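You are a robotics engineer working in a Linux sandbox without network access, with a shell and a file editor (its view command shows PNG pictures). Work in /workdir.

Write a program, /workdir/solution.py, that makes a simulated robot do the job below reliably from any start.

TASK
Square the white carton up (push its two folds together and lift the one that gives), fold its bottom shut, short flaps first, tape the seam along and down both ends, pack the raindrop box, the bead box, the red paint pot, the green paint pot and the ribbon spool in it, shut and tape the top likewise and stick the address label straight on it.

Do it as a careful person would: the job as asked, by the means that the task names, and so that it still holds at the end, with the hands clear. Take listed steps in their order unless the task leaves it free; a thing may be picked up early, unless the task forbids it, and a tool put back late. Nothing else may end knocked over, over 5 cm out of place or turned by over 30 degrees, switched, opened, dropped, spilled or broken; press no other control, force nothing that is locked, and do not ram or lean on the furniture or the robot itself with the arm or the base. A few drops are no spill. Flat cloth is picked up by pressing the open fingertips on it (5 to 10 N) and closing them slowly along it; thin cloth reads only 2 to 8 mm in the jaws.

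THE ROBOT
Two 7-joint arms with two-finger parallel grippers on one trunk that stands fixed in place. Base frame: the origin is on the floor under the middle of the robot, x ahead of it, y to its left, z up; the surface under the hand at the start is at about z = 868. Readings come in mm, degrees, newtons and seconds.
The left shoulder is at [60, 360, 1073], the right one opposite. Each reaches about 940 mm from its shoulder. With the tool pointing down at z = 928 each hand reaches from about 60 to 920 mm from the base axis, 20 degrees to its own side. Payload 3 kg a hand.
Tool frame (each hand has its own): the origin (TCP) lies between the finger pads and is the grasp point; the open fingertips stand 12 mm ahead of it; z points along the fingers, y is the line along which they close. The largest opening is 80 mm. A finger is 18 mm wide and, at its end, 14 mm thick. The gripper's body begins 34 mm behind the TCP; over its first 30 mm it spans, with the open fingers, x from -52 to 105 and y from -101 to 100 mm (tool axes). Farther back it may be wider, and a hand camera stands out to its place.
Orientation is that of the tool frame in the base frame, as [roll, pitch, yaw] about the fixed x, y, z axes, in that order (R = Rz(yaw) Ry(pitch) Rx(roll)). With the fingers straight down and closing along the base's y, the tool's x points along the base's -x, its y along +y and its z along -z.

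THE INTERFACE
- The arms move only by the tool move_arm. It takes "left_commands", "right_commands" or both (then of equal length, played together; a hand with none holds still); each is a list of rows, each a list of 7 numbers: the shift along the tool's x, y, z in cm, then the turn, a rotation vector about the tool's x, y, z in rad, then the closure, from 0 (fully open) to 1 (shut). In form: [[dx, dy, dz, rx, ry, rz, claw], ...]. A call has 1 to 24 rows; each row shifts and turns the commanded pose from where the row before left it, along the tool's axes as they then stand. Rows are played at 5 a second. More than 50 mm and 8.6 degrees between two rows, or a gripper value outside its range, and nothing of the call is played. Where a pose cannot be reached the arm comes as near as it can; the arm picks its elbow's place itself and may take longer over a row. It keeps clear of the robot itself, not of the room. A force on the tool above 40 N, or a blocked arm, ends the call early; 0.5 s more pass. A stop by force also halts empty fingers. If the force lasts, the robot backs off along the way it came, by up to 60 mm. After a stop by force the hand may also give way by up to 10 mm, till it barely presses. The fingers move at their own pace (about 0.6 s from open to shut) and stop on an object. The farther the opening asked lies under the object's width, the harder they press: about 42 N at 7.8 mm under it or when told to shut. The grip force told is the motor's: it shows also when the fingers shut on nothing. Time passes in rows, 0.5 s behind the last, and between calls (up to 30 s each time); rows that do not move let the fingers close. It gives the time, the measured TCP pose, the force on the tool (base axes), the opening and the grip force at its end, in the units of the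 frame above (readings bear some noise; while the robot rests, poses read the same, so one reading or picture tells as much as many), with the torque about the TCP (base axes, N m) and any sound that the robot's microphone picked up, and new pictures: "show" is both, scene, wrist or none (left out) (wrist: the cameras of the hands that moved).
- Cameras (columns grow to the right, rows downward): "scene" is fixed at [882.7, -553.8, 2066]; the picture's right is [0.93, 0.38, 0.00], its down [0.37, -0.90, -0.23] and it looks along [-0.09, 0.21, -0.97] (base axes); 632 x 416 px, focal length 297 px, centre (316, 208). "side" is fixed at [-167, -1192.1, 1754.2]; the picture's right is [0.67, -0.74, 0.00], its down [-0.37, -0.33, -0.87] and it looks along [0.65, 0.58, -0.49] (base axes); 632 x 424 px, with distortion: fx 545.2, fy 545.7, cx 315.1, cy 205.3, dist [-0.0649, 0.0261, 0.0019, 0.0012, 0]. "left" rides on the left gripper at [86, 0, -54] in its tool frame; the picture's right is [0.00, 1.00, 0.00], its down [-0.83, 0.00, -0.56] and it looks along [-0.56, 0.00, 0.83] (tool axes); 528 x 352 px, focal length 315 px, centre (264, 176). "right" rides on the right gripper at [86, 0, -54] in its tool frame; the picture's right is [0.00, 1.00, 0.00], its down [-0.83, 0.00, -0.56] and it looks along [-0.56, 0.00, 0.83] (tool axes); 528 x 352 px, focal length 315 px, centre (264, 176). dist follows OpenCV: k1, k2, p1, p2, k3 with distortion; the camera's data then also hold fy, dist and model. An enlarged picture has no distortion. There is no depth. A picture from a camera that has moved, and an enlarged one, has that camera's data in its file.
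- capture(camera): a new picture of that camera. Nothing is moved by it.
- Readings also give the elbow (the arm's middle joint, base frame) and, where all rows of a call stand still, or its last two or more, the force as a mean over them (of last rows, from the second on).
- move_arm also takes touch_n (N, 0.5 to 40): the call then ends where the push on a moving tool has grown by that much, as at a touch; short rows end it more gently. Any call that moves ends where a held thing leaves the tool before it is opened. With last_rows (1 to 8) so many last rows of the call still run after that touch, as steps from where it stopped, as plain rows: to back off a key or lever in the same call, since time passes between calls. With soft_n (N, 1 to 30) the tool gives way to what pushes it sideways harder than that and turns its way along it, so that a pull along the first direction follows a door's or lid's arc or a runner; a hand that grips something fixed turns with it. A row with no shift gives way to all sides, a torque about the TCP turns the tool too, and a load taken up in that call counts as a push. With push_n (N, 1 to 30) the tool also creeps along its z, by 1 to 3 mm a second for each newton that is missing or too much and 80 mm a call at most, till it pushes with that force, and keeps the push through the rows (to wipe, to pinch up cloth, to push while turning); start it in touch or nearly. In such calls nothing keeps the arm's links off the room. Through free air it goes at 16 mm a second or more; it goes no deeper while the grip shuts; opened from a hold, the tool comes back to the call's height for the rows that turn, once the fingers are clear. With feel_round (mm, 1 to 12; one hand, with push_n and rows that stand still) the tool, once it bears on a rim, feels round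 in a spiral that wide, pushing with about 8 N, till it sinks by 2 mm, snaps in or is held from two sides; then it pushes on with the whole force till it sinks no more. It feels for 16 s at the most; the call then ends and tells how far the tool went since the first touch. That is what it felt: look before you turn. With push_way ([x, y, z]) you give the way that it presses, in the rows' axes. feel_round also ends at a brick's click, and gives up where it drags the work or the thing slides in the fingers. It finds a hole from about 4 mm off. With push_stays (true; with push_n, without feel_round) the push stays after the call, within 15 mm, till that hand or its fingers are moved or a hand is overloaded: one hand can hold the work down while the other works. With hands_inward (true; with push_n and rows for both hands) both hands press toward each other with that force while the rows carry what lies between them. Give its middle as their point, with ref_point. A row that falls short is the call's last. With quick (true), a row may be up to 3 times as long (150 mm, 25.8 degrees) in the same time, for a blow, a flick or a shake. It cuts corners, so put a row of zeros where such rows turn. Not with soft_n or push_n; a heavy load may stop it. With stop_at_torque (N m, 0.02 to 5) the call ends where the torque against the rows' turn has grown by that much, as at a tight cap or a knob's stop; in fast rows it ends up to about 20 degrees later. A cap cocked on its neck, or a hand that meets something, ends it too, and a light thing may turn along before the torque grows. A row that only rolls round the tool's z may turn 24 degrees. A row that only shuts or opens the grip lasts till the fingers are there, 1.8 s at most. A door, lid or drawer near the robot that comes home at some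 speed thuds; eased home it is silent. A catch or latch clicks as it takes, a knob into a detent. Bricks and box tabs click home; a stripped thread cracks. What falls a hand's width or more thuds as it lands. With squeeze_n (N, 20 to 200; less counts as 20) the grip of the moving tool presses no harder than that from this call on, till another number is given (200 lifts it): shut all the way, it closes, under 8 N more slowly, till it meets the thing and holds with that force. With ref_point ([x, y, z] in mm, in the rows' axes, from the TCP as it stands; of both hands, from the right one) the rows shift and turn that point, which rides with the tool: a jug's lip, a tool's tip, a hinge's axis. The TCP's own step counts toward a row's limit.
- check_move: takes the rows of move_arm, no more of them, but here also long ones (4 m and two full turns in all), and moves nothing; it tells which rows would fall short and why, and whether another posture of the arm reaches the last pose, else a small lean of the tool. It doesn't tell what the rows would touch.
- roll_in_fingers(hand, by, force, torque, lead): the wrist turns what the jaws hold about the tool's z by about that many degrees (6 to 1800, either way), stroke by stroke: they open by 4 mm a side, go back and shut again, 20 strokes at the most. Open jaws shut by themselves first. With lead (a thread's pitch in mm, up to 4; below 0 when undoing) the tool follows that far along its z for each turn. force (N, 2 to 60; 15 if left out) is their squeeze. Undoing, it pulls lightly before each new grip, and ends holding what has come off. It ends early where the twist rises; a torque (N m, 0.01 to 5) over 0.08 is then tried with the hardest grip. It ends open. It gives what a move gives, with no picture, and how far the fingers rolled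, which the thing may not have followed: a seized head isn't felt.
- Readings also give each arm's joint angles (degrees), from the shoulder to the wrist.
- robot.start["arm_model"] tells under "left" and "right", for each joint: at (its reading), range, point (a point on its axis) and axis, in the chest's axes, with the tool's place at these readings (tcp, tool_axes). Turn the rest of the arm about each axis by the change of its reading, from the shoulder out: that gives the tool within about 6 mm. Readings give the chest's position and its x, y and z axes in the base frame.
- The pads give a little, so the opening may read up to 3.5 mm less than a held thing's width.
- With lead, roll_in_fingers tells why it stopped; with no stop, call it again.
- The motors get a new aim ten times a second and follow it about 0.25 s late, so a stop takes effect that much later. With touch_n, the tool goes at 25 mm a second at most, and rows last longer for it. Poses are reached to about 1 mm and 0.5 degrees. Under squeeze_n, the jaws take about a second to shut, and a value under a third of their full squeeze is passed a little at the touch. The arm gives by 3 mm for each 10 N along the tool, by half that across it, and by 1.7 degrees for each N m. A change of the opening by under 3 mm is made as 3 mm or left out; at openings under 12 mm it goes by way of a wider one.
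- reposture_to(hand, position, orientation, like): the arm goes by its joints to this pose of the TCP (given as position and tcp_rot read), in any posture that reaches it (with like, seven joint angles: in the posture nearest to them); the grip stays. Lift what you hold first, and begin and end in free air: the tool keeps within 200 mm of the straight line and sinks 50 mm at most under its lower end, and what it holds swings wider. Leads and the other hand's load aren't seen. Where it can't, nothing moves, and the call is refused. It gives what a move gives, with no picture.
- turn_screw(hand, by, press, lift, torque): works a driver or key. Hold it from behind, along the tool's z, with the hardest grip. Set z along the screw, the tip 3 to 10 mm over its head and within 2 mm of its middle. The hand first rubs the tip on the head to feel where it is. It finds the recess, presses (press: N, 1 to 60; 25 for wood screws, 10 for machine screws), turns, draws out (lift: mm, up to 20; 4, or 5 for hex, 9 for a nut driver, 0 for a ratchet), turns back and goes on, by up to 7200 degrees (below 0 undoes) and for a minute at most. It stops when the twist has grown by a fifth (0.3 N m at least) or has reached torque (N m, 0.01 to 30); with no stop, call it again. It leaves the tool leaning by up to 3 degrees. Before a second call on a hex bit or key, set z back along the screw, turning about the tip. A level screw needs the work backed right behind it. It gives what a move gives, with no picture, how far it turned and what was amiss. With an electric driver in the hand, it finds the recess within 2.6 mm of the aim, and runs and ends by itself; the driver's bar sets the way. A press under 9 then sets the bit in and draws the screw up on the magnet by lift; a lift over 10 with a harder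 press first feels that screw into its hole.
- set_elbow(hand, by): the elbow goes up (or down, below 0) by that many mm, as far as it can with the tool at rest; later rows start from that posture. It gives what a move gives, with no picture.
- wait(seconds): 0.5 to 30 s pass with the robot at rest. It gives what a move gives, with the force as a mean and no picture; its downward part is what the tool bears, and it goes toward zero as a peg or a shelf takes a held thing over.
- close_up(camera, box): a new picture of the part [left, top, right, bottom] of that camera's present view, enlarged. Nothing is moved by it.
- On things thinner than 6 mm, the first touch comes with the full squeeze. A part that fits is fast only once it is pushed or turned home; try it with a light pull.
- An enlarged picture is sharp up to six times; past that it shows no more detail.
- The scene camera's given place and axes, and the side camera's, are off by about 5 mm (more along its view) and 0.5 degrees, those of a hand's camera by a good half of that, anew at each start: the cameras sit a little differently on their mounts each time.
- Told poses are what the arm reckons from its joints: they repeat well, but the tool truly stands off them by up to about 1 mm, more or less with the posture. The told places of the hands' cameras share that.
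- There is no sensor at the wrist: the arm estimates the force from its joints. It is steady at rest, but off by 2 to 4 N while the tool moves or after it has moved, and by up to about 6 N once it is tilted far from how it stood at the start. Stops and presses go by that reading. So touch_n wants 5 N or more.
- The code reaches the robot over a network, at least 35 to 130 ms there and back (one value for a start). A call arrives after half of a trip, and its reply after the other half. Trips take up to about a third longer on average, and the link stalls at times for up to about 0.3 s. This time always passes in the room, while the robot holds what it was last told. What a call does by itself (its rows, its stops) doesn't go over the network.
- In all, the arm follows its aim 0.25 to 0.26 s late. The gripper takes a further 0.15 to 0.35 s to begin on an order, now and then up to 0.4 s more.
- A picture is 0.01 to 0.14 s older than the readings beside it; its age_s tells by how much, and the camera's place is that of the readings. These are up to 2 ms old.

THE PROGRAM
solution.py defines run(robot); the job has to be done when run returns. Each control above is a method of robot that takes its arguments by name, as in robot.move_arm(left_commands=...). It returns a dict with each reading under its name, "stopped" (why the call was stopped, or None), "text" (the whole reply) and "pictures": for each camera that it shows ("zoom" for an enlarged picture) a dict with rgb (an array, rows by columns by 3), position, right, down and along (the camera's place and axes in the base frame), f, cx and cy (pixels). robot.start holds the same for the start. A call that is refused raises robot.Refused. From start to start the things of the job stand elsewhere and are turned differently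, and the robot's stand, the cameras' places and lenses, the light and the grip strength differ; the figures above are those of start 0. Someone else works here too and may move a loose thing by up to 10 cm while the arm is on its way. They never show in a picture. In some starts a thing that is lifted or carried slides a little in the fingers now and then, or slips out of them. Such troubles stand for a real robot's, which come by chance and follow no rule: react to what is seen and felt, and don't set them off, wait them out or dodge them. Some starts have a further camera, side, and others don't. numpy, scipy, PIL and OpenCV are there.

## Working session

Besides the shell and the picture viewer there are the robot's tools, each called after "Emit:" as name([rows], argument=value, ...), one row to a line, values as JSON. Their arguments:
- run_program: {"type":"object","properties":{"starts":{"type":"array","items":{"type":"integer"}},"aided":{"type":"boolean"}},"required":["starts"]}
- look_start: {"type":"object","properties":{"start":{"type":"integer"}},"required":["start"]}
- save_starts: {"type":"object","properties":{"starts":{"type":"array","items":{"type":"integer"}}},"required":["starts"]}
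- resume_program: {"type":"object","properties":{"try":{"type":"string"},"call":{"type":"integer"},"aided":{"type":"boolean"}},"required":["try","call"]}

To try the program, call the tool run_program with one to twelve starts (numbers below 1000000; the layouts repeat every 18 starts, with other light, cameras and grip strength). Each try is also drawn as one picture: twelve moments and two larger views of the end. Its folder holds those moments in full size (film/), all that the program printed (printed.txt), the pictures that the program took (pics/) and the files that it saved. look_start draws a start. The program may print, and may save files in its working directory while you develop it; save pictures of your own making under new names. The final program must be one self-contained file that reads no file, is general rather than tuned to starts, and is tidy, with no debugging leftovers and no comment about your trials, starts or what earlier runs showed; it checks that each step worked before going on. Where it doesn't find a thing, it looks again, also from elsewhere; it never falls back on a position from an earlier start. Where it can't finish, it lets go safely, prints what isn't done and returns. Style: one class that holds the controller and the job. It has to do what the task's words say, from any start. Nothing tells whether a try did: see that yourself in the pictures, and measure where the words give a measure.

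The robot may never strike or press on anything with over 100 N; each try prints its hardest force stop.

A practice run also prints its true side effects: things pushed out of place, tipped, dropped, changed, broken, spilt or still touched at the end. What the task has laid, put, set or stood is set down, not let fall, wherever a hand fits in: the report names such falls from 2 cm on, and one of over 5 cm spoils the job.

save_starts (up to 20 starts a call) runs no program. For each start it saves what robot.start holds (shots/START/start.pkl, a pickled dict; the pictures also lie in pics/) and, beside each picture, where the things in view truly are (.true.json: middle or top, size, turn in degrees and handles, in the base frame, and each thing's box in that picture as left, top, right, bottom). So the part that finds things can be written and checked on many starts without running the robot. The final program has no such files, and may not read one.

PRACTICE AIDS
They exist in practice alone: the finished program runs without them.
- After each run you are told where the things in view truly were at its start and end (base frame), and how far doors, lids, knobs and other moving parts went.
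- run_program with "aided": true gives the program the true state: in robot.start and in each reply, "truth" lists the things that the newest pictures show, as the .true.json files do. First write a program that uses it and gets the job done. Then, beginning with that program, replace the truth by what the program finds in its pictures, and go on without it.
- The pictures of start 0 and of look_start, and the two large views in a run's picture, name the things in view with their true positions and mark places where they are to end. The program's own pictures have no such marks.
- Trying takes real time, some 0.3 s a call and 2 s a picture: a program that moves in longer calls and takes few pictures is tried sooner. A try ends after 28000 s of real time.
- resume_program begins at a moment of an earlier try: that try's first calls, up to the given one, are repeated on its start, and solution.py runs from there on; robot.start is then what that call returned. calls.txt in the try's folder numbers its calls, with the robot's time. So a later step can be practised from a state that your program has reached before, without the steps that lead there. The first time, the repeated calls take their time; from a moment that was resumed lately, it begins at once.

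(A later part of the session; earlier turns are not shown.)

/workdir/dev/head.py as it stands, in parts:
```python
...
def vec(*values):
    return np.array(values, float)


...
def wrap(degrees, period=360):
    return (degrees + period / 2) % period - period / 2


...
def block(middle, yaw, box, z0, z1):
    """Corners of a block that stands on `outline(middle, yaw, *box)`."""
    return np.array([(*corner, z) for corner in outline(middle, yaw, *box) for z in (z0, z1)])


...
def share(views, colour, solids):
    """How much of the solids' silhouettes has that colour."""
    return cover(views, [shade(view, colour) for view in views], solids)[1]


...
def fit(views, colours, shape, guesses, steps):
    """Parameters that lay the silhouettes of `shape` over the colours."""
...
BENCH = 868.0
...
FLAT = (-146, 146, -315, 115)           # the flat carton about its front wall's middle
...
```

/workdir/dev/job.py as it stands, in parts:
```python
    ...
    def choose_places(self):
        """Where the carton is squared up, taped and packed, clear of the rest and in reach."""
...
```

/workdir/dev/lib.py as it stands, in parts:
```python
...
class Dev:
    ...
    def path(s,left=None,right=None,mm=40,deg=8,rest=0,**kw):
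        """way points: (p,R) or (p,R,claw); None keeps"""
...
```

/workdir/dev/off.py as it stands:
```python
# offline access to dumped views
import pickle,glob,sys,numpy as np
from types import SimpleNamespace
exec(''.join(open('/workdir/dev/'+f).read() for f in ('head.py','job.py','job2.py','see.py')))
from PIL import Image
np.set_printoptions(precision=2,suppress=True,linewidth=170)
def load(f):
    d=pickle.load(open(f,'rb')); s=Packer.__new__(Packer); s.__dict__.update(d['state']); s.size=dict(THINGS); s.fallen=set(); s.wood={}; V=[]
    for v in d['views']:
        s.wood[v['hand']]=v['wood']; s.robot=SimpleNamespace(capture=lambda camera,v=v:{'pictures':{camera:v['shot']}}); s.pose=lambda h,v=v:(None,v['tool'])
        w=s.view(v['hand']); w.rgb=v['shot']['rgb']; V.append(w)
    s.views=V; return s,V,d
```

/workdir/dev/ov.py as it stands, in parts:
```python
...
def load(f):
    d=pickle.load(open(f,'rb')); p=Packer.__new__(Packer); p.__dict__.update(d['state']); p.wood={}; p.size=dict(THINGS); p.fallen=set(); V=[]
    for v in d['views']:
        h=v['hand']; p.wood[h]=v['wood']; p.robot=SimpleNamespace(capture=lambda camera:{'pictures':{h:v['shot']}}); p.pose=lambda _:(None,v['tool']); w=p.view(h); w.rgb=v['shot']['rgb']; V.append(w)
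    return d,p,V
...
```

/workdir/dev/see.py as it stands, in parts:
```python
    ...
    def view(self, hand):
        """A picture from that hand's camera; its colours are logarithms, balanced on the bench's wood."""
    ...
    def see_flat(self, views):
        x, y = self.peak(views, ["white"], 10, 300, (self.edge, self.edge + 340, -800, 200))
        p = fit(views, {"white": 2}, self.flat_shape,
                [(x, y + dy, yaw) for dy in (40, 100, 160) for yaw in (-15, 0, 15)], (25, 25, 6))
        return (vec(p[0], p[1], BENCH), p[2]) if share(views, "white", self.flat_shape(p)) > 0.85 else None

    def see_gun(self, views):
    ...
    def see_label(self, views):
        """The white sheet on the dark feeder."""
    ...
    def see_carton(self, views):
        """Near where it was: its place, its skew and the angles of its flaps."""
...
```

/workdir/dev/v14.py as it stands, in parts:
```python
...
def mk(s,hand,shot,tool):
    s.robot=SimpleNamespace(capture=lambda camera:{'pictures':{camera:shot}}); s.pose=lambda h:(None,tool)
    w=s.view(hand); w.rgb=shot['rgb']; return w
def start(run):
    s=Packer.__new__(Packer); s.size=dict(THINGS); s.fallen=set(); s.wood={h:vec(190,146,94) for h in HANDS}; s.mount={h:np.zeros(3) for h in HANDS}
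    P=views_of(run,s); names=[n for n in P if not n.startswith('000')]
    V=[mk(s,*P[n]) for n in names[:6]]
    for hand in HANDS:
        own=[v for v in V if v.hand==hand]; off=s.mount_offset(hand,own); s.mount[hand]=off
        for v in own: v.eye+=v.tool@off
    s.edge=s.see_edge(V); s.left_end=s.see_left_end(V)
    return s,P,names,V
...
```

View /workdir/pics/s.png

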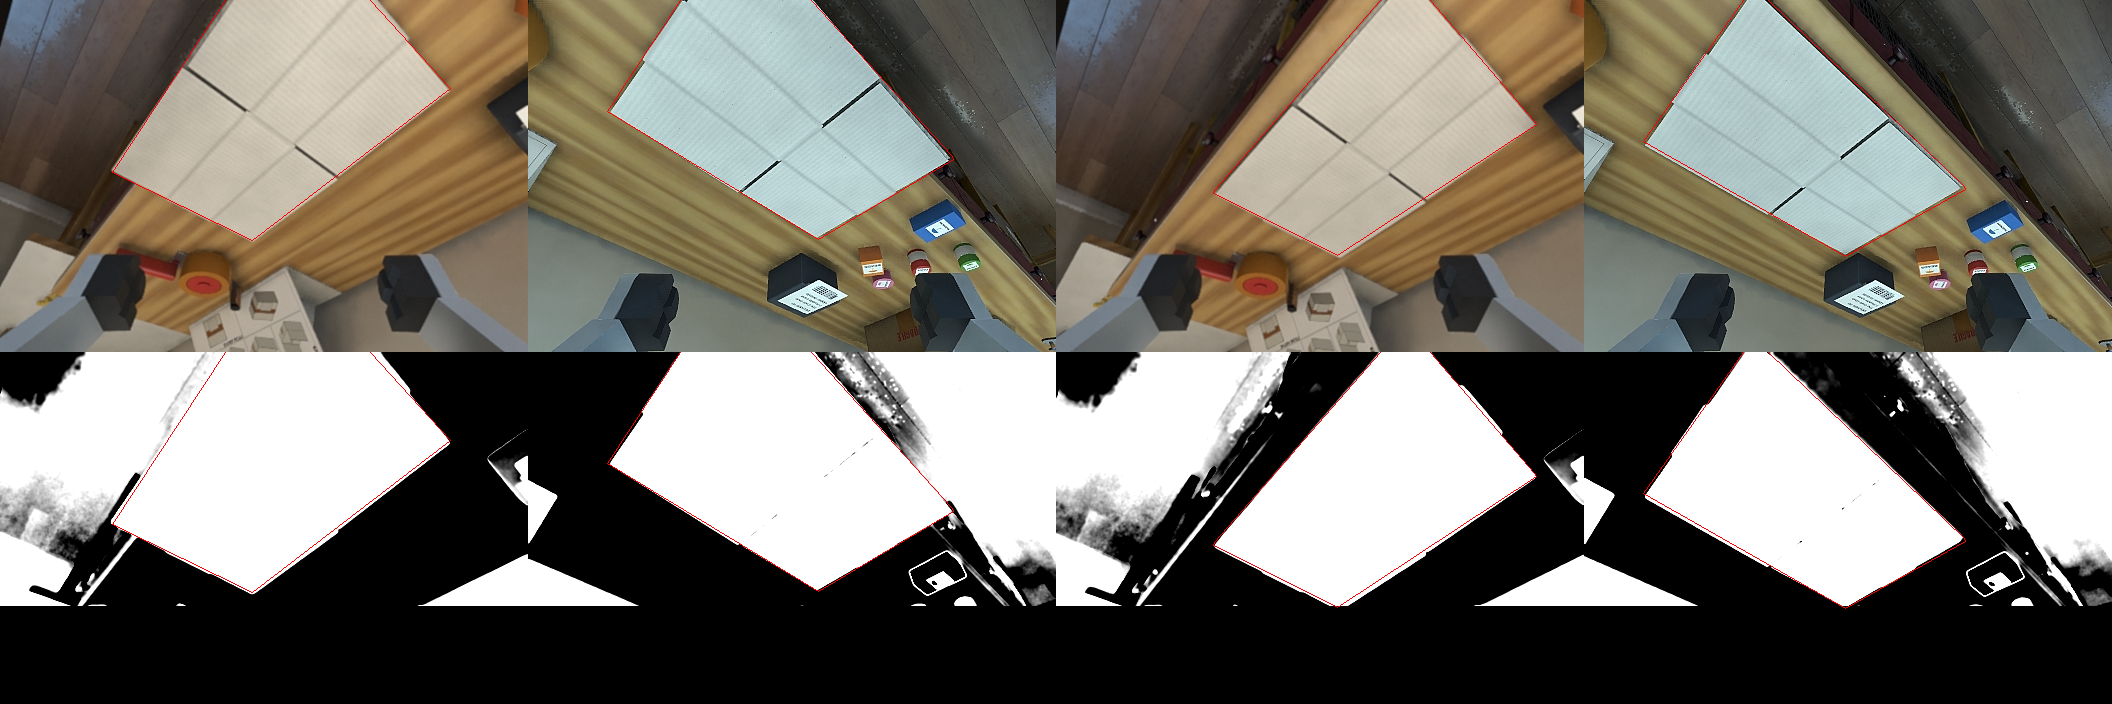

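```bash
cd /workdir/dev; cat > v15.py <<'EOF'
from v14 import *
import os
def new_shape(s):
    return lambda p:[np.maximum(block(p, p[2], FLAT, BENCH + 3, BENCH + 10), (s.edge, -np.inf, 0))]
for run in sys.argv[1:]:
  for d in sorted(glob.glob(f'/workdir/runs/{run}*')):
    r=os.path.basename(d)
    fs=sorted(glob.glob(d+'/pics/*_[lr]*.json'))
    s,P,names,V=start(r)
    names=sorted(names,key=lambda n:int(n.split('_')[0]))
    old=s.flat_shape
    s.flat, s.gun, s.label = s.see_flat(V), s.see_gun(V), s.see_label(V); s.choose_places()
    s.flat_shape=new_shape(s); n0=s.see_flat(V)
    print(r,'edge',s.edge,'survey',s.flat[0][:2],round(s.flat[1],1),'new-old',n0[0][:2]-s.flat[0][:2],round(n0[1]-s.flat[1],1),'goal',s.squaring[0][:2])
    last=None
    for a,b in zip(names[6:],names[7:]):
        if a.endswith('left') and b.endswith('right') and int(b.split('_')[0])-int(a.split('_')[0])==1:
            W=[mk(s,*P[a]),mk(s,*P[b])]
            if W[0].eye[2]<1120:
                before=vec(*last[0][:2],last[1]); out=[]
                for sh in (old,new_shape(s)):
                    p=fit(W,{'white':2},sh,[before],(8,8,3)); out.append((p-before,round(share(W,'white',sh(p)),2)))
                print('    stayed',*out[0],'|',*out[1]); break
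            s.flat_shape=old; f=s.see_flat(W); s.flat_shape=new_shape(s); g=s.see_flat(W); last=g
            print('   ',a,f and (f[0][:2],round(f[1],1)),g and (g[0][:2],round(g[1],1)),flush=True)
EOF
sed -i "s/P=views_of(run,s); names=\[n for n in P if not n.startswith('000')\]/P=views_of(run,s); names=sorted((n for n in P if not n.startswith('000')),key=lambda n:int(n.split('_')[0]))/" v14.py
(timeout 550 python3 v15.py 115 109 > o1.txt 2>&1 &  timeout 550 python3 v15.py 111 > o2.txt 2>&1; wait); cat o1.txt o2.txt | sed 's/array//g; s/np.float64//g'
```

```text
115_start7002 edge 522.0 survey [ 710.89 -181.46] 0.0 new-old [0. 0.] 0.0 goal [ 622.   -142.54]
    116_left (([ 707.48, -182.46]), (0.4)) (([ 707.48, -182.46]), (0.4))
    146_left (([ 623.39, -143.48]), (-0.3)) (([ 625.51, -142.11]), (0.3))
    stayed [-3.73 -0.09 -1.83] 0.98 | [-4.09 -0.78 -1.58] 0.99
115_start7004 edge 424.0 survey [ 663.19 -235.55] -9.1 new-old [0. 0.] 0.0 goal [ 524.   -242.93]
    088_left (([ 662.46, -237.32]), (-8.6)) (([ 662.46, -237.32]), (-8.6))
    117_left (([ 522.52, -242.06]), (0.4)) (([ 528.52, -242.5 ]), (0.0))
    stayed [-6.55  1.3  -1.5 ] 0.99 | [-5.2   0.62 -1.01] 0.99
115_start7007 edge 374.0 survey [ 558.89 -240.48] 1.8 new-old [0. 0.] 0.0 goal [ 474.   -157.66]
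    092_left (([ 557.57, -240.96]), (1.7)) (([ 557.57, -240.96]), (1.7))
    120_left (([ 478.71, -159.17]), (-0.3)) (([ 481.8 , -159.41]), (0.5))
    stayed [-7.32  0.24 -2.38] 0.98 | [-6.46 -0.72 -1.62] 0.99
115_start7008 edge 372.0 survey [ 500.22 -163.37] 7.7 new-old [0.8  0.44] -1.9 goal [472.   -72.01]
    081_left (([ 499.35, -164.26]), (7.7)) (([ 498.19, -163.17]), (5.2))
    111_left (([472.31, -71.82]), (-0.0)) (([474.61, -71.79]), (0.6))
    stayed [-3.74 -0.18 -1.69] 0.98 | [-4.4  -0.7  -1.56] 0.99
115_start7010 edge 374.0 survey [ 561.97 -281.89] 0.5 new-old [0. 0.] 0.0 goal [ 474.   -243.78]
    016_left (([ 562.84, -281.85]), (0.2)) (([ 562.84, -281.85]), (0.2))
    019_left (([ 565.52, -281.96]), (0.3)) (([ 565.52, -281.96]), (0.3))
    022_left (([ 562.58, -278.23]), (1.2)) (([ 562.58, -278.23]), (1.2))
    138_left (([ 559.58, -282.21]), (0.8)) (([ 559.58, -282.21]), (0.8))
    166_left (([ 474.77, -242.13]), (0.4)) (([ 476.98, -242.51]), (1.0))
    stayed [-3.22 -0.25 -1.47] 0.98 | [-3.05 -0.49 -1.45] 0.99
115_start7011 edge 472.0 survey [ 725.34 -197.98] -14.1 new-old [0. 0.] 0.0 goal [ 572.   -138.04]
    108_left (([ 723.23, -196.95]), (-13.8)) (([ 723.23, -196.95]), (-13.8))
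    138_left (([ 577.29, -140.77]), (-0.2)) (([ 579.48, -140.76]), (-0.3))
    stayed [-5.55  1.2  -1.77] 0.99 | [-4.04  0.23 -0.97] 0.99
115_start7013 edge 472.0 survey [ 659.25 -131.58] 0.3 new-old [0. 0.] 0.0 goal [572.   -93.43]
    109_left (([ 659.74, -131.34]), (0.5)) (([ 659.74, -131.34]), (0.5))
    139_left (([572.87, -94.19]), (1.0)) (([575.89, -94.04]), (0.9))
    168_left (([656.88, -91.59]), (-0.2)) (([656.88, -91.59]), (-0.2))
    196_left (([481.78, -96.19]), (1.6)) (([575.33, -94.54]), (0.8))
    223_left (([663.73, -91.79]), (-2.1)) (([663.73, -91.79]), (-2.1))
115_start7015 edge 470.0 survey [656.68 -81.89] 0.4 new-old [0. 0.] 0.0 goal [570.  -45.6]
    107_left (([655.42, -82.87]), (1.1)) (([655.42, -82.87]), (1.1))
    138_left (([571.39, -47.31]), (0.8)) (([573.68, -46.77]), (0.6))
    stayed [-1.78  1.05 -1.53] 0.99 | [-1.51  0.45 -1.  ] 0.99
115_start7018 edge 422.0 survey [ 658.01 -290.71] -17.7 new-old [0.05 0.48] 0.0 goal [ 522.   -287.66]
    143_left (([ 659.72, -290.63]), (-17.5)) (([ 659.76, -290.63]), (-17.4))
    172_left (([ 521.9 , -290.32]), (0.3)) (([ 526.16, -289.61]), (0.7))
    stayed [-4.83  0.18 -1.8 ] 0.99 | [-3.94 -0.27 -1.57] 0.99
115_start7019 edge 422.0 survey [609.71 -81.  ] 0.3 new-old [0. 0.] 0.0 goal [522.   -44.17]
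    079_left (([607.13, -82.53]), (0.7)) (([607.13, -82.53]), (0.7))
    109_left (([523.76, -44.39]), (0.5)) (([525.65, -44.  ]), (0.8))
    stayed [-3.15  0.27 -1.31] 0.98 | [-3.74 -0.07 -1.28] 0.99
109_start5004 edge 524.0 survey [ 710.27 -178.69] 0.4 new-old [0. 0.] 0.0 goal [ 624.   -140.34]
    114_left (([ 707.88, -179.37]), (0.5)) (([ 707.88, -179.37]), (0.5))
    144_left (([ 625.17, -141.63]), (0.3)) (([ 629.05, -140.75]), (0.4))
    stayed [-3.46 -1.95 -0.77] 0.98 | [-5.27 -2.33 -1.54] 0.99
109_start5005 edge 422.0 survey [ 609.31 -237.61] 1.3 new-old [0. 0.] 0.0 goal [ 522.   -147.64]
    092_left (([ 609.73, -238.09]), (1.7)) (([ 609.73, -238.09]), (1.7))
    124_left (([ 523.04, -149.74]), (0.3)) (([ 527.38, -149.77]), (0.4))
    stayed [-4.37 -0.4  -1.48] 0.98 | [-4.89 -0.96 -1.6 ] 0.99
109_start5006 edge 422.0 survey [ 661.31 -231.29] -9.2 new-old [0. 0.] 0.0 goal [ 522.   -235.66]
    087_left (([ 659.56, -233.7 ]), (-8.2)) (([ 659.56, -233.7 ]), (-8.2))
    119_left (([ 525.02, -233.78]), (-0.2)) (([ 526.8 , -234.04]), (-0.1))
    stayed [ 0.02 -1.75 -0.37] 0.98 | [-1.11 -2.25 -1.09] 0.99
109_start5007 edge 420.0 survey [ 608.34 -247.37] -2.5 new-old [0. 0.] 0.0 goal [ 520.   -170.72]
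    088_left (([ 607.8 , -247.46]), (-2.4)) (([ 607.8 , -247.46]), (-2.4))
    118_left (([ 522.53, -171.89]), (-0.1)) (([ 524.2 , -171.87]), (0.6))
    stayed [ 0.78  0.82 -1.31] 0.98 | [-1.76  0.55 -1.27] 0.99
109_start5008 edge 422.0 survey [ 542.95 -222.28] 20.7 new-old [-1.11  5.38] -2.1 goal [ 522.   -217.91]
    112_left (([ 542.99, -222.65]), (20.9)) (([ 542.42, -220.73]), (18.8))
    140_left (([ 522.92, -217.08]), (0.9)) (([ 525.82, -216.9 ]), (1.5))
    stayed [-4.05  0.79 -1.66] 0.98 | [-3.5   0.73 -1.49] 0.99
109_start5009 edge 370.0 survey [ 555.25 -241.09] 1.9 new-old [0. 0.] 0.0 goal [ 470.   -158.24]
    126_left (([ 556.83, -241.37]), (2.3)) (([ 556.83, -241.37]), (2.3))
    155_left (([ 471.18, -159.48]), (-0.1)) (([ 473.85, -159.11]), (0.5))
    stayed [-1.59 -0.03 -1.94] 0.99 | [-2.48 -0.17 -1.21] 0.99
109_start5010 edge 372.0 survey [ 500.27 -164.23] 8.3 new-old [0.43 0.57] -2.2 goal [472.   -72.43]
    080_left (([ 499.64, -165.27]), (8.2)) (([ 500.01, -163.73]), (5.8))
    111_left (([474.48, -73.88]), (-0.5)) (([476.32, -73.23]), (-0.1))
    stayed [-3.14 -1.18 -1.61] 0.98 | [-3.54 -1.92 -1.43] 0.99
109_start5011 edge 472.0 survey [ 658.37 -131.76] 0.2 new-old [0. 0.] 0.0 goal [572.   -93.56]
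    056_left (([ 658.07, -131.59]), (0.4)) (([ 658.07, -131.59]), (0.4))
    089_left (([569.76, -94.3 ]), (0.7)) (([573.27, -94.48]), (1.0))
    stayed [-2.8   1.57 -1.44] 0.98 | [-3.34  1.18 -1.49] 0.99
109_start5012 edge 372.0 survey [ 559.02 -280.95] 0.4 new-old [0. 0.] 0.0 goal [ 472.   -242.82]
    109_left (([ 558.59, -279.13]), (0.4)) (([ 558.59, -279.13]), (0.4))
    138_left (([ 471.63, -242.77]), (0.7)) (([ 474.09, -242.85]), (0.8))
    stayed [-3.81 -0.85 -1.88] 0.99 | [-3.36 -1.43 -1.34] 0.99
109_start5013 edge 470.0 survey [ 721.6  -196.83] -14.1 new-old [0. 0.] 0.0 goal [ 570.   -133.89]
    102_left (([ 721.85, -197.28]), (-14.2)) (([ 721.85, -197.28]), (-14.2))
    133_left (([ 570.7 , -134.46]), (-0.0)) (([ 574.09, -134.33]), (-0.1))
    stayed [-0.76 -0.23 -0.82] 0.98 | [-2.78 -0.52 -0.81] 0.99
111_start5014 edge 420.0 survey [ 646.09 -262.  ] -1.7 new-old [0. 0.] 0.0 goal [ 520.   -180.37]
    137_left (([ 646.37, -263.14]), (-1.3)) (([ 646.37, -263.14]), (-1.3))
    166_left (([ 520.91, -180.62]), (0.1)) (([ 526.24, -181.1 ]), (0.2))
    stayed [-3.75 -0.89 -1.52] 0.99 | [-2.94 -1.43 -1.03] 0.99
111_start5015 edge 472.0 survey [ 659.48 -131.89] 0.6 new-old [0. 0.] 0.0 goal [572.   -94.49]
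    125_left (([ 656.73, -132.38]), (0.6)) (([ 656.73, -132.38]), (0.6))
    154_left (([571.98, -94.9 ]), (0.4)) (([574.7 , -95.18]), (0.9))
    stayed [-4.84  0.14 -1.96] 0.99 | [-3.86 -0.51 -1.46] 0.99
111_start5016 edge 522.0 survey [ 722.35 -262.55] -9.5 new-old [0.17 0.31] 0.1 goal [ 622.   -200.19]
    138_left (([ 720.62, -260.77]), (-9.1)) (([ 721.34, -260.64]), (-9.4))
    168_left (([ 624.16, -201.33]), (0.2)) (([ 625.78, -201.3 ]), (1.0))
    stayed [-4.48 -0.39 -2.25] 0.99 | [-4.78 -1.01 -1.73] 0.99
111_start5017 edge 474.0 survey [660.65 -77.77] 0.7 new-old [0. 0.] 0.0 goal [574.   -43.01]
    109_left (([659.96, -79.05]), (0.6)) (([659.96, -79.05]), (0.6))
    139_left (([573.29, -43.04]), (0.8)) (([577.92, -43.07]), (1.2))
    stayed [-6.75 -2.21 -1.41] 0.99 | [-6.03 -2.29 -1.55] 0.99
111_start5018 edge 422.0 survey [ 586.16 -231.55] -1.0 new-old [0. 0.] 0.0 goal [ 522.   -204.25]
    131_left (([ 584.79, -232.22]), (-0.9)) (([ 584.81, -232.23]), (-0.7))
    158_left (([ 527.25, -205.32]), (-0.4)) (([ 529.15, -205.01]), (0.7))
    stayed [-7.03  1.2  -2.94] 0.99 | [-3.95 -0.4  -1.94] 0.99
111_start5019 edge 474.0 survey [ 658.91 -176.96] 0.6 new-old [0. 0.] 0.0 goal [574.   -89.64]
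    055_left (([ 657.6, -176.9]), (0.4)) (([ 657.6, -176.9]), (0.4))
    087_left (([575.35, -89.69]), (-0.4)) (([578.21, -89.81]), (0.6))
    stayed [-4.29  0.52 -2.31] 0.98 | [-2.97 -0.08 -1.45] 0.99
111_start5020 edge 422.0 survey [ 658.28 -287.59] -17.4 new-old [ 0.03 -0.05] -0.0 goal [ 522.   -283.72]
    142_left (([ 657.45, -288.99]), (-17.0)) (([ 657.  , -288.09]), (-16.9))
    170_left (([ 524.25, -282.3 ]), (-0.9)) (([ 528.04, -283.12]), (-0.3))
    stayed [-2.96 -1.72 -1.18] 0.98 | [-3.52 -2.21 -0.85] 0.99
111_start5021 edge 424.0 survey [609.55 -80.09] -0.1 new-old [0. 0.] 0.0 goal [524.  -43.6]
    111_left (([ 596.51, -103.2 ]), (6.3)) (([ 596.51, -103.2 ]), (6.3))
    141_left (([521.43, -45.78]), (0.7)) (([527.56, -46.39]), (0.3))
    stayed [-4.91  0.97 -0.77] 0.98 | [-4.87  0.79 -0.7 ] 0.99
111_start6013 edge 422.0 survey [ 609.63 -241.38] 1.2 new-old [0. 0.] 0.0 goal [ 522.   -154.24]
    089_left (([ 607.61, -241.83]), (2.3)) (([ 607.61, -241.83]), (2.3))
    119_left (([ 530.  , -157.48]), (-1.1)) (([ 530.93, -158.49]), (-0.4))
    stayed [-4.8   2.1  -1.92] 0.99 | [-2.83  0.89 -1.13] 0.99
111_start6016 edge 420.0 survey [ 542.08 -223.  ] 20.6 new-old [-1.66  4.62] -1.9 goal [ 520.   -217.83]
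    113_left (([ 541.79, -224.47]), (21.2)) (([ 540.18, -222.09]), (18.5))
    142_left (([ 521.49, -218.52]), (0.6)) (([ 524.86, -218.42]), (0.6))
    stayed [-4.8   1.39 -1.44] 0.99 | [-4.32  1.04 -1.32] 0.99
111_start6019 edge 474.0 survey [ 660.03 -131.57] 0.1 new-old [0. 0.] 0.0 goal [574.   -94.27]
    056_left (([ 658.69, -132.79]), (0.4)) (([ 658.69, -132.79]), (0.4))
    087_left (([574.  , -94.41]), (-0.3)) (([577.39, -94.42]), (0.2))
    stayed [-6.73  1.75 -2.84] 0.98 | [-3.27  0.43 -1.2 ] 0.99
111_start6021 edge 470.0 survey [ 724.48 -195.65] -14.0 new-old [0. 0.] 0.0 goal [ 570.   -134.06]
    108_left (([ 723.64, -197.72]), (-13.7)) (([ 723.64, -197.72]), (-13.7))
    137_left (([ 483.29, -134.82]), (-1.0)) (([ 571.94, -135.69]), (0.7))
    166_left (([ 661.14, -134.18]), (-1.9)) (([ 661.14, -134.18]), (-1.9))
    194_left (([ 478.85, -138.95]), (2.0)) (([ 571.78, -136.97]), (0.6))
    stayed [-2.11  0.73 -1.2 ] 0.99 | [-2.5   0.25 -1.76] 0.99
```

```bash
cd /workdir/dev; cat ov.py; cat aid.py | sed -n 1,140p; ls ../runs/100_*/ | head -60; ls -d ../runs/*/v*flat* 2>/dev/null | wc -l
```

```text
import pickle,glob,sys,time
exec(open('head.py').read()+open('job.py').read()+open('job2.py').read()+open('see.py').read())
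np.set_printoptions(precision=1,suppress=True,linewidth=200)
def load(f):
    d=pickle.load(open(f,'rb')); p=Packer.__new__(Packer); p.__dict__.update(d['state']); p.wood={}; p.size=dict(THINGS); p.fallen=set(); V=[]
    for v in d['views']:
        h=v['hand']; p.wood[h]=v['wood']; p.robot=SimpleNamespace(capture=lambda camera:{'pictures':{h:v['shot']}}); p.pose=lambda _:(None,v['tool']); w=p.view(h); w.rgb=v['shot']['rgb']; V.append(w)
    return d,p,V
def overlay(V,solids,col=None):
    I=[]
    for v in V:
        im=v.rgb.copy() if col is None else (v.rgb*.5+shade(v,col)[...,None]*vec(0,120,0)).astype(np.uint8)
        for s in solids: cv2.polylines(im,[cv2.convexHull((project(v,s)*16).astype(np.int32))],True,(255,0,0),1,cv2.LINE_AA,4)
        I.append(im[...,::-1])
    return np.hstack(I)
if __name__=='__main__':
  kind=sys.argv[1]; E=[]
  for f in sorted(sum((glob.glob(f'/workdir/runs/{r}*/v*_{kind}*.pkl') for r in sys.argv[2:]),[])):
    d,p,V=load(f); c,yaw=d['true']; t=time.time(); per=360
    if c is None: continue
    if kind=='carton': p.flaps=d['args'][0]; r=p.see_carton(V); x=r and (round(r[1],1),r[2]); r=r and r[0]; per=180; x=(p.flaps[:1],p.top,x)
    elif d['kind'] in THINGS: r=p.see_thing(d['kind'],V,*d['args']); per=.01 if THINGS[d['kind']][3] else 180; x=len(V)
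    else: r=getattr(p,'see_'+kind)(V); x=len(V)
    e=vec(*(r[0]-c)[:2],wrap(r[1]-yaw,per)) if r else vec(99,99,99); E.append(e)
    if np.abs(e*(1,1,2)).max()>3.5: print(f[14:],e,x,round(time.time()-t,1))
  E=np.array(E); ok=np.abs(E).max(1)<15; print(len(E),'mean',E[ok].mean(0),'sd',E[ok].std(0))

import pickle, base64, os, traceback
from PIL import Image
np.set_printoptions(precision=1,suppress=True,linewidth=170)
_log=open('log.txt','w')
def log(*a): print(*a,file=_log,flush=True)
EDGES=[510,425,432,435,385,372,375,488,385,470,437,452,520,490,385,485,430,430]
LABELS=[(858,50),(765,21),(763,29),(816,-88),(754,-50),(730,12),(749,120),(808,100),(708,-50),(871,-29),(753,78),(808,100),(870,48),(808,150),(786,-31),(772,88),(805,-76),(758,150)]
class Tap:
    def __init__(s,robot,owner): s.r=robot; s.o=owner; s.start=robot.start; s.Refused=robot.Refused
    def __getattr__(s,name):
        f=getattr(s.r,name)
        def g(**k):
            r=f(**k); s.o.note(name,r,k); return r
        return g
class Dev(Packer):
    def __init__(s,robot):
        s.truth={}; s.time=robot.start.get('time_s',0); s.n=0
        for t in robot.start.get('truth') or []: s.truth[t['name']]=t
        super().__init__(Tap(robot,s))
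    def note(s,name,r,k):
        for t in r.get('truth') or []:
            n=t['name']; o=s.truth.get(n); s.truth[n]=t
            if o and 'centre' in t and ('white carton' not in n or n=='white carton'):
                c=vec(*t['centre']); d=c-o['centre']; near={h:norm(vec(*r.get(h+'_position',s.reply[h+'_position']))-c) for h in HANDS}
                if norm(d)>7 and (n!='white carton' and min(near.values())>90 or min(near.values())>260 and abs(d[2])<50) and (n not in THINGS or n in s.things) and n!='address label' and 'cardboard' not in n: log('NOTE moved',n,d,'to',c,'tilt',t.get('tilt'),'hands',np.array(list(near.values())).astype(int))
        s.time=r.get('time_s',s.time); s.last=r
        if name not in('move_arm','reposture_to','set_elbow'): return
        who=[f.name for f in traceback.extract_stack() if f.name not in('g','note','move','must','shift','run','work','<module>','_run_code','_run_module_code','run_path','_run_module_as_main','<lambda>')][-2:]
        o=f"{r['time_s']:.0f} {'.'.join(who)}"
        for h in HANDS:
            if h+'_commands' in k or k.get('hand')==h:
                q=vec(*r[h+'_joint angles']); m=np.minimum(q-vec(-164,-99,-164,6,-164,-33,-209),vec(164,99,164,174,164,179,119)-q)
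                o+=f" {h[0].upper()}{np.round(r[h+'_position']).astype(int)} F{np.round(r[h+'_ft_force']).astype(int)} w{r[h+'_gripper_width']:.0f}"+(f' q{m.argmin()+1}!{m.min():.0f}' if m.min()<8 else '')
                if name=='reposture_to' or who[-1] in('roll_tape','hold_flaps','grip_flaps','carry_by_flaps') or 'elbow' in name or getattr(s,'verbose',0): o+=f" q{q.astype(int)} e{np.round(r[h+'_elbow']).astype(int)}"
        if r.get('heard'): o+=' heard='+r['heard']
        if r.get('stopped'): o+=' STOP '+str(r['stopped'])[:80]
        for l in r['text'].split('\n'):
            if 'short by' in l: o+=' SHORT '+l[l.find('(row'):][:90]
        log(o+' |'+s.ptxt())
    def move(s,*a,**k):
        r=super().move(*a,**k)
        for h in HANDS:
            d=s.pose(h)[0]-s.aim[h][0]
            if h in k and norm(d)>2.5 and norm(s.force(h))<5: log('OFF',[f.name for f in traceback.extract_stack() if f.name not in('move','must','shift','feel','<lambda>')][-1],h,d,round(math.degrees(Rotation.from_matrix(s.aim[h][1].T@s.pose(h)[1]).magnitude()),1))
        return r
    def ptxt(s):
        o=''
        for n,t in s.truth.items():
            if n=='white carton': o=f" C{np.array(t['centre']).astype(int)} y{t['yaw']:.0f} t{t['tilt']}"+o
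            elif 'now' in t and abs(t['now'])>2.5 and n.split()[2:] not in(['back','wall'],['right','wall']): o+=' '+''.join(w[0] for w in n.split()[2:4])+f"{t['now']:.0f}"
        return o
    def snap(s,name,p=None,mm=600,cam='side'):
        if cam not in s.cams: return
        c=s.cams[cam]; H,W=c['shape']
        p=s.at(0,0,0) if p is None else p; d=p-c['position']; z=d@c['along']
        u=c['cx']+c['f']*(d@c['right'])/z; v=c['cy']+c['f']*(d@c['down'])/z; w=min(mm/2*c['f']/z,H*.74)
        u=np.clip(u,w,W-w); v=np.clip(v,w/1.5,H-w/1.5)
        r=s.robot.close_up(camera=cam,box=[int(u-w),int(v-w/1.5),int(u+w),int(v+w/1.5)])
        Image.fromarray(r['pictures']['zoom']['rgb']).save(f'a{s.time:04.0f}_{name}.png')
    def refresh(s):
        for c in s.cams: s.robot.capture(camera=c)
    def checkpoint(s,name):
        st={k:v for k,v in s.__dict__.items() if k not in('robot','reply','last','fresh','views','lastview')}
        pickle.dump(st,open(f'state_{name}.pkl','wb')); log(f'== {name} t={s.time}')
    def tr(s,kind):
        T=s.truth; M=lambda y:turn(Z,y)
        if kind in THINGS: t=T[kind]; return vec(*t['centre']),t['yaw']+90,(.01 if THINGS[kind][3] else 180)
        if kind=='gun': t=T['red tape gun']; return vec(*t['centre']),t['yaw'],360
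        if kind=='label': t=T['address label']; return vec(*t['centre']),t['yaw']+90,360
        if kind=='flat': t=T['white carton left wall']; yaw=T['white carton inside']['yaw']+90; return vec(*T['white carton inside']['top'])+M(yaw)@X*40,yaw,360
        if kind=='carton':
            W={n:s.fresh.get('white carton'+n) for n in('',' back wall',' left wall',' right wall')}; c=s.carton[0]; o=[]
            for n,t in W.items():
                if t and 'yaw' in t:
                    long=n in('',' back wall'); yaw=t['yaw']+(0 if long else 90); yaw=s.carton[1]+wrap(yaw-s.carton[1],180); q=vec(*t['centre']); d=M(yaw)@(Y if long else X)
                    o.append([*(q-d*np.sign(d@(q-c))*(101.7 if long else 116.7)),yaw])
            o=np.mean(o,0); return o[:3],o[3],180
    def view(s,hand):
        v=super().view(hand); v.rgb=s.last['pictures'][hand]['rgb']; v.shot={k:x for k,x in s.last['pictures'][hand].items()}; v.truth=s.last.get('truth'); v.wood=s.wood[hand]; s.lastview=v; return v
    def rec(s,kind,views,found,args=()):
        try:
            s.fresh={t['name']:t for v in views for t in v.truth}; c,yaw,per=s.tr(kind)
            e=None if found is None else (*(found[0]-c)[:2],wrap(found[1]-yaw,per))
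        except Exception as x: c=yaw=None; e=None if found is None else 'no truth '+repr(x)[:40]+str([n[13:] for n in s.fresh if 'carton' in n] if kind=='carton' else '')[:80]
        log('SEE',kind,len(views),np.array(e) if isinstance(e,tuple) else e,None if found is None else (found[0][:2],round(float(found[1]),1)))
        s.dump(kind,views,args,(c,yaw)); return found
    def see_flat(s,v): return s.rec('flat',v,super().see_flat(v))
    def see_gun(s,v): return s.rec('gun',v,super().see_gun(v))
    def see_label(s,v): return s.rec('label',v,super().see_label(v))
    def see_carton(s,v):
        r=super().see_carton(v); s.rec('carton',v,r and r[0],(s.flaps,))
        if r: log('SKEW',round(r[1],1),r[2],s.ptxt())
        return r
    def see_thing(s,n,v,*a):
        r=s.rec(n,v,super().see_thing(n,v,*a),a)
        if n in s.fallen: log('NOTE fallen',n,s.size[n],'tilt',s.truth.get(n,{}).get('tilt'))
        return r
    def stayed(s,place,shape,colour,*hands):
        V=[s.view(h) for h in hands]; b=vec(*place[0][:2],place[1]); q=fit(V,{colour:2},shape,[b],(8,8,3)); s.dump('stayed',V,(place,colour)); sh=share(V,colour,shape(q))
        r=sh>.6 and (abs(q-b)<(16,12,5)).all(); log('STAYED' if r else 'NOTE not stayed',colour,q-b,round(sh,2)); return r
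    def gunlog(s,tag):
        v=s.view('right'); s.robot.capture(camera='scene'); t=s.truth['red tape gun']; s.dump('gun'+tag,[v],(t,s.pose('right'),s.reply['right_grip_force']))
        R=s.pose('right')[1]; d=vec(*t['handles'][0])-t['centre']; d=(R@GUN_HAND.T).T@d
        log('GUN',tag,'tilt',t['tilt'],'nominal',round(math.degrees(math.acos((R@GUN_HAND.T)[2,2])),1),'d',d,'y',round((turn(Z,-s.carton[1])@(vec(*t['centre'])-s.carton[0]))[1]),'grip',s.reply['right_grip_force'])
    def take_gun(s):
        super().take_gun(); s.gunlog('taken')
    def check_gun(s):
        try: super().check_gun()
        finally: log('SAG',round(s.sag,1)); s.dump('handle',[s.lastview],(s.seated,))
    def roll_on_top(s,stops,z,free):
        s.gunlog('top'); return super().roll_on_top(stops,z,free)
    def tape_shows(s):
        r=super().tape_shows(); s.dump('tape',s.views,()); s.snap('tapedfar',s.at(130,0,-30),300,'scene'); Image.fromarray(s.views[1].rgb).save(f'a{s.time:04.0f}_tapednear.png')
        if not r: log('NOTE tape does not show')
        return r
    def lies_inside(s,n):
        r=super().lies_inside(n); v=s.lastview; s.dump('packed',[v],(n,)); t=s.truth.get(n)
        if t: log('PACKED' if r else 'NOTE not inside',n,turn(Z,-s.carton[1])@(vec(*t['centre'])-s.carton[0]),t['yaw'],t.get('tilt'))
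        return r
    def attempt(s,*steps):
        try:
            for f in steps: f()
        except (Stuck,s.robot.Refused) as e:
            log('NOTE setback',e); s.snap('setback',s.aim['right'][0]*.5+s.aim['left'][0]*.5-100*Z,800); return False
        return True
    def dump(s,kind,views,args,true=(None,None)):
        s.nv=getattr(s,'nv',0)+1
        pickle.dump(dict(kind=kind,views=[dict(hand=v.hand,shot=v.shot,tool=v.tool,wood=v.wood) for v in views],args=args,true=true,state={k:s.__dict__[k] for k in('edge','top','carton','mount','things','gun','label')}),open(f'v{s.nv:03d}_{kind.replace(" ","")}.pkl','wb'))
def run(robot):
    s=KIND(robot); names=[n for n,_ in STAGES]; first=0
    s.cams={k:{**{a:(np.array(b) if isinstance(b,list) else b) for a,b in p.items() if a!='rgb'},'shape':p['rgb'].shape[:2]} for k,p in robot.start.get('pictures',{}).items() if k in('scene','side')}
    if STATE:
        s.__dict__.update(pickle.loads(base64.b64decode(STATE))); first=names.index(FROM if FROM!="end" else s.next); s.reply=robot.wait(seconds=.5); s.refresh()
    for name,f in STAGES[first:]:
        s.checkpoint(name)
        try: f(s)
        except (Stuck,robot.Refused) as e:
            log('STUCK',name,e); print('STUCK',name,e); s.snap('stuck',s.aim['right'][0],800); return
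        s.next=(names+[None])[names.index(name)+1]
../runs/100_start1009/:
a0589_tapedfar.png
a0589_tapednear.png
a1214_setback.png
a1422_tapedfar.png
a1422_tapednear.png
a1528_label.png
calls.txt
film
film.png
log.txt
pics
printed.txt
solution.py
state_aside.pkl
state_end.pkl
state_erect.pkl
state_flip.pkl
state_label.pkl
state_pack.pkl
state_plan.pkl
state_shut.pkl
state_shut2.pkl
state_tape.pkl
state_tape2.pkl
v001_flat.pkl
v002_gun.pkl
v003_label.pkl
v004_raindropbox.pkl
v005_beadbox.pkl
v006_redpaintpot.pkl
v007_greenpaintpot.pkl
v008_ribbonspool.pkl
v009_raindropbox.pkl
v010_beadbox.pkl
v011_greenpaintpot.pkl
v012_ribbonspool.pkl
v013_ribbonspool.pkl
v014_ribbonspool.pkl
v015_redpaintpot.pkl
v016_redpaintpot.pkl
v017_redpaintpot.pkl
v018_flat.pkl
v019_flat.pkl
v020_stayed.pkl
v021_carton.pkl
v022_carton.pkl
v023_carton.pkl
v024_gun.pkl
v025_gun.pkl
v026_stayed.pkl
v027_carton.pkl
v028_tape.pkl
v029_raindropbox.pkl
v030_redpaintpot.pkl
v031_beadbox.pkl
v032_ribbonspool.pkl
v033_greenpaintpot.pkl
v034_carton.pkl
v035_carton.pkl
326
```

```bash
cd /workdir/dev; cat > v16.py <<'EOF'
import sys,glob
from ov import *
def beyond(p,view,z=BENCH):
    a,b,c=view.axes@np.cross(vec(p.edge,0,z)-view.eye,Y)
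    rows,cols=np.indices(view.free.shape)
    return a*(cols-view.centre[0])+b*(rows-view.centre[1])+c*view.focus>0
def disc(p,view):
    return SimpleNamespace(**{**vars(view),'free':view.free*np.where(beyond(p,view),1,.5).astype(np.float32)})
def whiten(p,view):
    m=~beyond(p,view,BENCH-30); o=SimpleNamespace(**vars(view))
    o.red=np.where(m,0,view.red).astype(np.float32); o.blue=np.where(m,0,view.blue).astype(np.float32); o.light=np.where(m,-.5,view.light).astype(np.float32); return o
kind=sys.argv[1]; files=sorted(sum((glob.glob(f'/workdir/runs/{r}*/v*_{kind}*.pkl') for r in sys.argv[3:]),[]))[::int(sys.argv[2])]
E=[]
real_share=share
import ov
for f in files:
    d,p,V=load(f); c,yaw=d['true']
    if c is None or len(V)>2: continue
    if kind=='flat' and c[0]>p.edge+130: continue
    row=[]
    for white in (0,1):
        W=[whiten(p,v) for v in V] if white else V
        for new in (0,1):
            U=[disc(p,v) for v in W] if new else W
            ov.share=lambda *a:1
            if kind=='carton': p.flaps=d['args'][0]; r=p.see_carton(U)[0]; per=180
            else: r=p.see_flat(U); per=360
            row.append(vec(*(r[0]-c)[:2],wrap(r[1]-yaw,per)))
    E.append(row); print(f[14:],int(c[0]-p.edge),*row,flush=True)
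E=np.array(E); print('median',*np.median(E,0)); print('p90',*np.percentile(np.abs(E),90,axis=0)); print('max',*np.abs(E).max(0))
EOF
(timeout 560 python3 v16.py flat 1 10 110 > o1.txt 2>&1 &  timeout 560 python3 v16.py carton 9 10 110 > o2.txt 2>&1; wait); cat o1.txt o2.txt
```

```text
100_start1009/v019_flat.pkl 112 [-2.7 -1.1  0.6] [-1.2 -2.   1.3] [-94.2  -5.2   4.8] [-1.4 -2.1  1.3]
100_start1011/v019_flat.pkl 105 [-4.1  1.8  0.8] [-1.8  1.2  1.4] [-89.6  -0.2   2.7] [-1.7  1.3  1.4]
100_start1020/v025_flat.pkl 104 [-4.4 -1.1  0.7] [-1.2 -1.2  1.3] [-85.5   0.8   0.1] [-1.2 -1.2  1.3]
100_start2000/v023_flat.pkl 105 [-3.5 -1.7  0.6] [-2.  -1.3  1.2] [-82.9   0.8  -0.8] [-1.8 -1.5  1.3]
100_start2002/v026_flat.pkl 121 [-1.8 -1.5  1.4] [-0.7 -2.5  1.4] [-59.4  -0.  -14.3] [-0.9 -2.3  1.4]
100_start2002/v027_flat.pkl 103 [-2.1  0.   1. ] [0.4 0.8 1.6] [-92.2   0.4   0.8] [-0.9  0.3  2. ]
100_start2003/v021_flat.pkl 104 [-3.  -0.5  1.2] [-1.5 -0.7  2. ] [-94.2  -2.1   2.4] [-1.  -0.2  1.9]
100_start2005/v017_flat.pkl 104 [-4.3 -1.1  1.5] [-2.4 -1.1  2.2] [-82.7  -0.8   0.6] [-3.2 -1.1  2.3]
100_start2008/v021_flat.pkl 103 [-3.5 -1.4  0.9] [ 1.6 -0.3  1.3] [-84.9   3.4  -1.6] [ 1.3 -0.7  1.2]
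100_start2009/v024_flat.pkl 105 [-4.6 -1.7  1.5] [-3.8 -2.   1.7] [-91.3  -2.8   1.6] [-3.4 -1.6  1.7]
100_start2011/v020_flat.pkl 105 [-4.4 -2.9  0.9] [-1.  -2.9  1.2] [-82.9  -4.6   1.2] [-2.5 -3.4  1.4]
104_start1009/v019_flat.pkl 105 [-2.6 -1.3  1.1] [-1.6 -1.3  1.8] [-93.3  -4.4   3.3] [-1.3 -1.6  1.9]
104_start1011/v021_flat.pkl 107 [-4.7  0.4  0.7] [-1.9 -0.1  1. ] [-77.2   7.9  -3.8] [-2.2 -0.1  1.3]
104_start2000/v019_flat.pkl 104 [-4.1 -1.1  1.3] [-2.6 -1.8  1.9] [-94.   -1.5   1.9] [-2.4 -1.8  1.9]
104_start2000/v026_flat.pkl 104 [-4.4 -1.2  1.2] [-2.6 -1.8  1.9] [-88.2  -1.5   0.7] [-2.4 -1.7  1.5]
104_start2002/v024_flat.pkl 121 [-2.  -1.5  1.5] [-0.5 -2.   1.2] [-86.2 -15.   24.1] [-1.4 -0.9  1.3]
104_start2002/v025_flat.pkl 103 [-2.8 -0.3  0.5] [1.2 0.2 0.7] [-91.6  -0.9   0.1] [-0.1 -0.4  1. ]
104_start2008/v021_flat.pkl 104 [-2.5 -0.6  0.4] [ 2.4 -0.8  0.8] [-93.3  -1.9   2.4] [ 2.4 -0.8  0.8]
104_start2009/v022_flat.pkl 105 [-4.4 -2.3  0.7] [-3.4 -1.8  1.5] [-89.2  -3.4   1.4] [-3.6 -1.8  1.5]
104_start3001/v020_flat.pkl 105 [-4.7 -1.7  1.2] [-3.  -2.2  1.2] [-87.7   1.4  -1.1] [-3.7 -2.2  1.5]
104_start3004/v023_flat.pkl 103 [-3.4 -2.3  0.8] [-0.1 -2.   0.9] [-87.1  -1.6   1.2] [-0.2 -2.   0.9]
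110_start5006/v019_flat.pkl 106 [-6.2  0.4  1. ] [-2.7  0.9  0.8] [-90.6  -0.6   2.4] [-2.5  0.3  0.8]
110_start5013/v020_flat.pkl 105 [-5.6 -2.   0.5] [-3.1 -2.8  0.9] [-87.8  -2.3   0.7] [-3.1 -2.7  0.9]
median [-4.1 -1.2  0.9] [-1.6 -1.3  1.3] [-88.2  -1.5   1.2] [-1.7 -1.5  1.4]
p90 [4.7 2.2 1.4] [3.  2.5 1.9] [93.9  5.1  4.6] [3.4 2.3 1.9]
max [6.2 2.9 1.5] [3.8 2.9 2.2] [94.2 15.  24.1] [3.7 3.4 2.3]
100_start1009/v021_carton.pkl 120 [-0.6  3.   0.3] [-0.6  3.   0.3] [-0.6  3.   0.3] [-0.6  3.   0.3]
100_start1009/v053_carton.pkl 138 [4.2 2.4 0.5] [4.2 2.4 0.5] [4.2 2.4 0.5] [4.2 2.4 0.5]
100_start1011/v035_carton.pkl 110 [-0.9  5.7 -0.2] [-0.5  5.6 -0.1] [-116.8   -1.   -55.4] [-0.4  5.7  0.1]
100_start1020/v028_carton.pkl 125 [-1.9  1.1 -0.3] [-1.6  1.  -0.3] [-131.9   -7.2   -3.1] [-1.6  1.2 -0.6]
100_start1020/v062_carton.pkl 125 [-0.6  1.2 -0.1] [-1.   0.8  0.2] [-206.3   -6.4  -10.2] [-0.9  1.  -0.1]
100_start2000/v050_carton.pkl 110 [-1.8  2.4  0.7] [-1.6  2.4  0.6] [-2.8  2.1 -0.7] [-1.8  2.4  0.7]
100_start2002/v030_carton.pkl 145 [-4.2  2.8 -0.3] [-4.2  2.8 -0.3] [-140.9  -27.5   45.6] [-4.2  2.8 -0.3]
100_start2002/v062_carton.pkl 137 [ 1.8  1.8 -0.3] [ 0.3  1.7 -0.5] [-232.7    1.1    2.6] [ 1.9  1.8 -0.6]
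100_start2003/v037_carton.pkl 160 [3.1 0.9 0.5] [3.1 0.9 0.5] [3.1 0.9 0.5] [3.1 0.9 0.5]
100_start2005/v020_carton.pkl 153 [-3.2 -1.2  0.6] [-3.2 -1.2  0.6] [-3.2 -1.2  0.6] [-3.2 -1.2  0.6]
100_start2005/v055_carton.pkl 153 [ 0.2 -0.5  1.4] [ 0.2 -0.5  1.4] [ 0.2 -0.5  1.4] [ 0.2 -0.5  1.4]
100_start2008/v055_carton.pkl 113 [ 0.1  1.6 -0.1] [1.1 1.9 0.4] [ 0.1  1.6 -0.1] [1.  2.  0.4]
100_start2009/v028_carton.pkl 154 [-4.5 -1.1  0.2] [-4.5 -1.1  0.2] [-4.5 -1.1  0.2] [-4.5 -1.1  0.2]
100_start2009/v062_carton.pkl 141 [0.6 0.4 0.4] [0.6 0.4 0.4] [0.6 0.4 0.4] [0.6 0.4 0.4]
100_start2011/v049_carton.pkl 153 [ 0.9 -0.2  0.3] [ 0.9 -0.2  0.3] [ 0.9 -0.2  0.3] [ 0.9 -0.2  0.3]
104_start1009/v039_carton.pkl 111 [-0.9  4.6 -0.1] [-0.5  4.8 -0.2] [-1.1  4.7 -0.2] [-0.6  4.6 -0.2]
104_start1011/v025_carton.pkl 128 [-3.7  1.4  0.3] [-3.6  1.5  0.2] [-111.9  -16.1    1. ] [-3.7  1.4  0.3]
104_start1011/v070_carton.pkl 122 [2.7 4.2 0.4] [2.8 4.4 0.5] [-203.5   -4.   -15.8] [0.8 4.6 0.3]
104_start2000/v057_carton.pkl 111 [-2.2  1.3  0.1] [-1.8  1.5 -0.1] [-3.   1.2 -0.6] [-2.1  1.3  0.1]
104_start2002/v028_carton.pkl 143 [-3.2  2.4 -0. ] [-3.2  2.4 -0. ] [-120.7  -31.5   -7.8] [-3.2  2.4 -0. ]
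104_start2002/v069_carton.pkl 116 [2.  1.1 0.3] [3.4 2.  0.2] [-206.8   -7.7  -11. ] [0.5 1.5 0.2]
104_start2008/v053_carton.pkl 149 [4.7 1.3 0.1] [4.7 1.3 0.1] [4.7 1.3 0.1] [4.7 1.3 0.1]
104_start2009/v042_carton.pkl 111 [-2.3  2.5 -0.5] [-2.1  2.8 -0.4] [-124.7    7.1  -56.5] [-2.1  2.8 -0.4]
104_start3001/v032_carton.pkl 149 [-4.9 -1.8 -0.2] [-4.9 -1.8 -0.2] [-5.8 -1.8  0.1] [-4.9 -1.8 -0.2]
104_start3004/v026_carton.pkl 134 [-9.1 -1.2 -0.1] [-9.1 -1.2 -0.1] [-121.9   32.3   29.8] [-9.  -1.3 -0.1]
104_start3004/v060_carton.pkl 131 [-0.2 -0.2 -0.2] [-0.2  0.2 -0.3] [-175.7  -25.5   14.1] [-0.5  0.2 -0.4]
106_start3004/v071_carton.pkl 132 [0.2 0.7 0.7] [0.9 0.2 0.3] [-206.7  -14.5  -14.4] [0.1 0.2 0.2]
108_start2000/v061_carton.pkl 139 [0.5 1.4 0.7] [0.6 1.5 0.7] [-0.4  1.7  0.3] [0.2 1.7 0.7]
110_start5006/v042_carton.pkl 140 [0.4 2.  0.8] [0.3 2.  0.7] [0.4 2.1 0.8] [0.7 2.2 0.4]
110_start5013/v023_carton.pkl 133 [-6.  -0.8  0.3] [-4.9 -0.7 -0.1] [-116.9   -5.5   12.3] [-4.9 -0.6 -0. ]
110_start5013/v079_carton.pkl 127 [-1.   1.  -0.1] [-1.   0.9 -0. ] [-206.    -7.5  -11. ] [-0.9  1.2  0.1]
median [-0.6  1.3  0.2] [-0.5  1.5  0.2] [-5.8 -0.5  0.2] [-0.6  1.3  0.2]
p90 [4.7 3.  0.7] [4.7 3.  0.6] [206.3  25.5  29.8] [4.7 3.  0.6]
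max [9.1 5.7 1.4] [9.1 5.6 1.4] [232.7  32.3  56.5] [9.  5.7 1.4]
```

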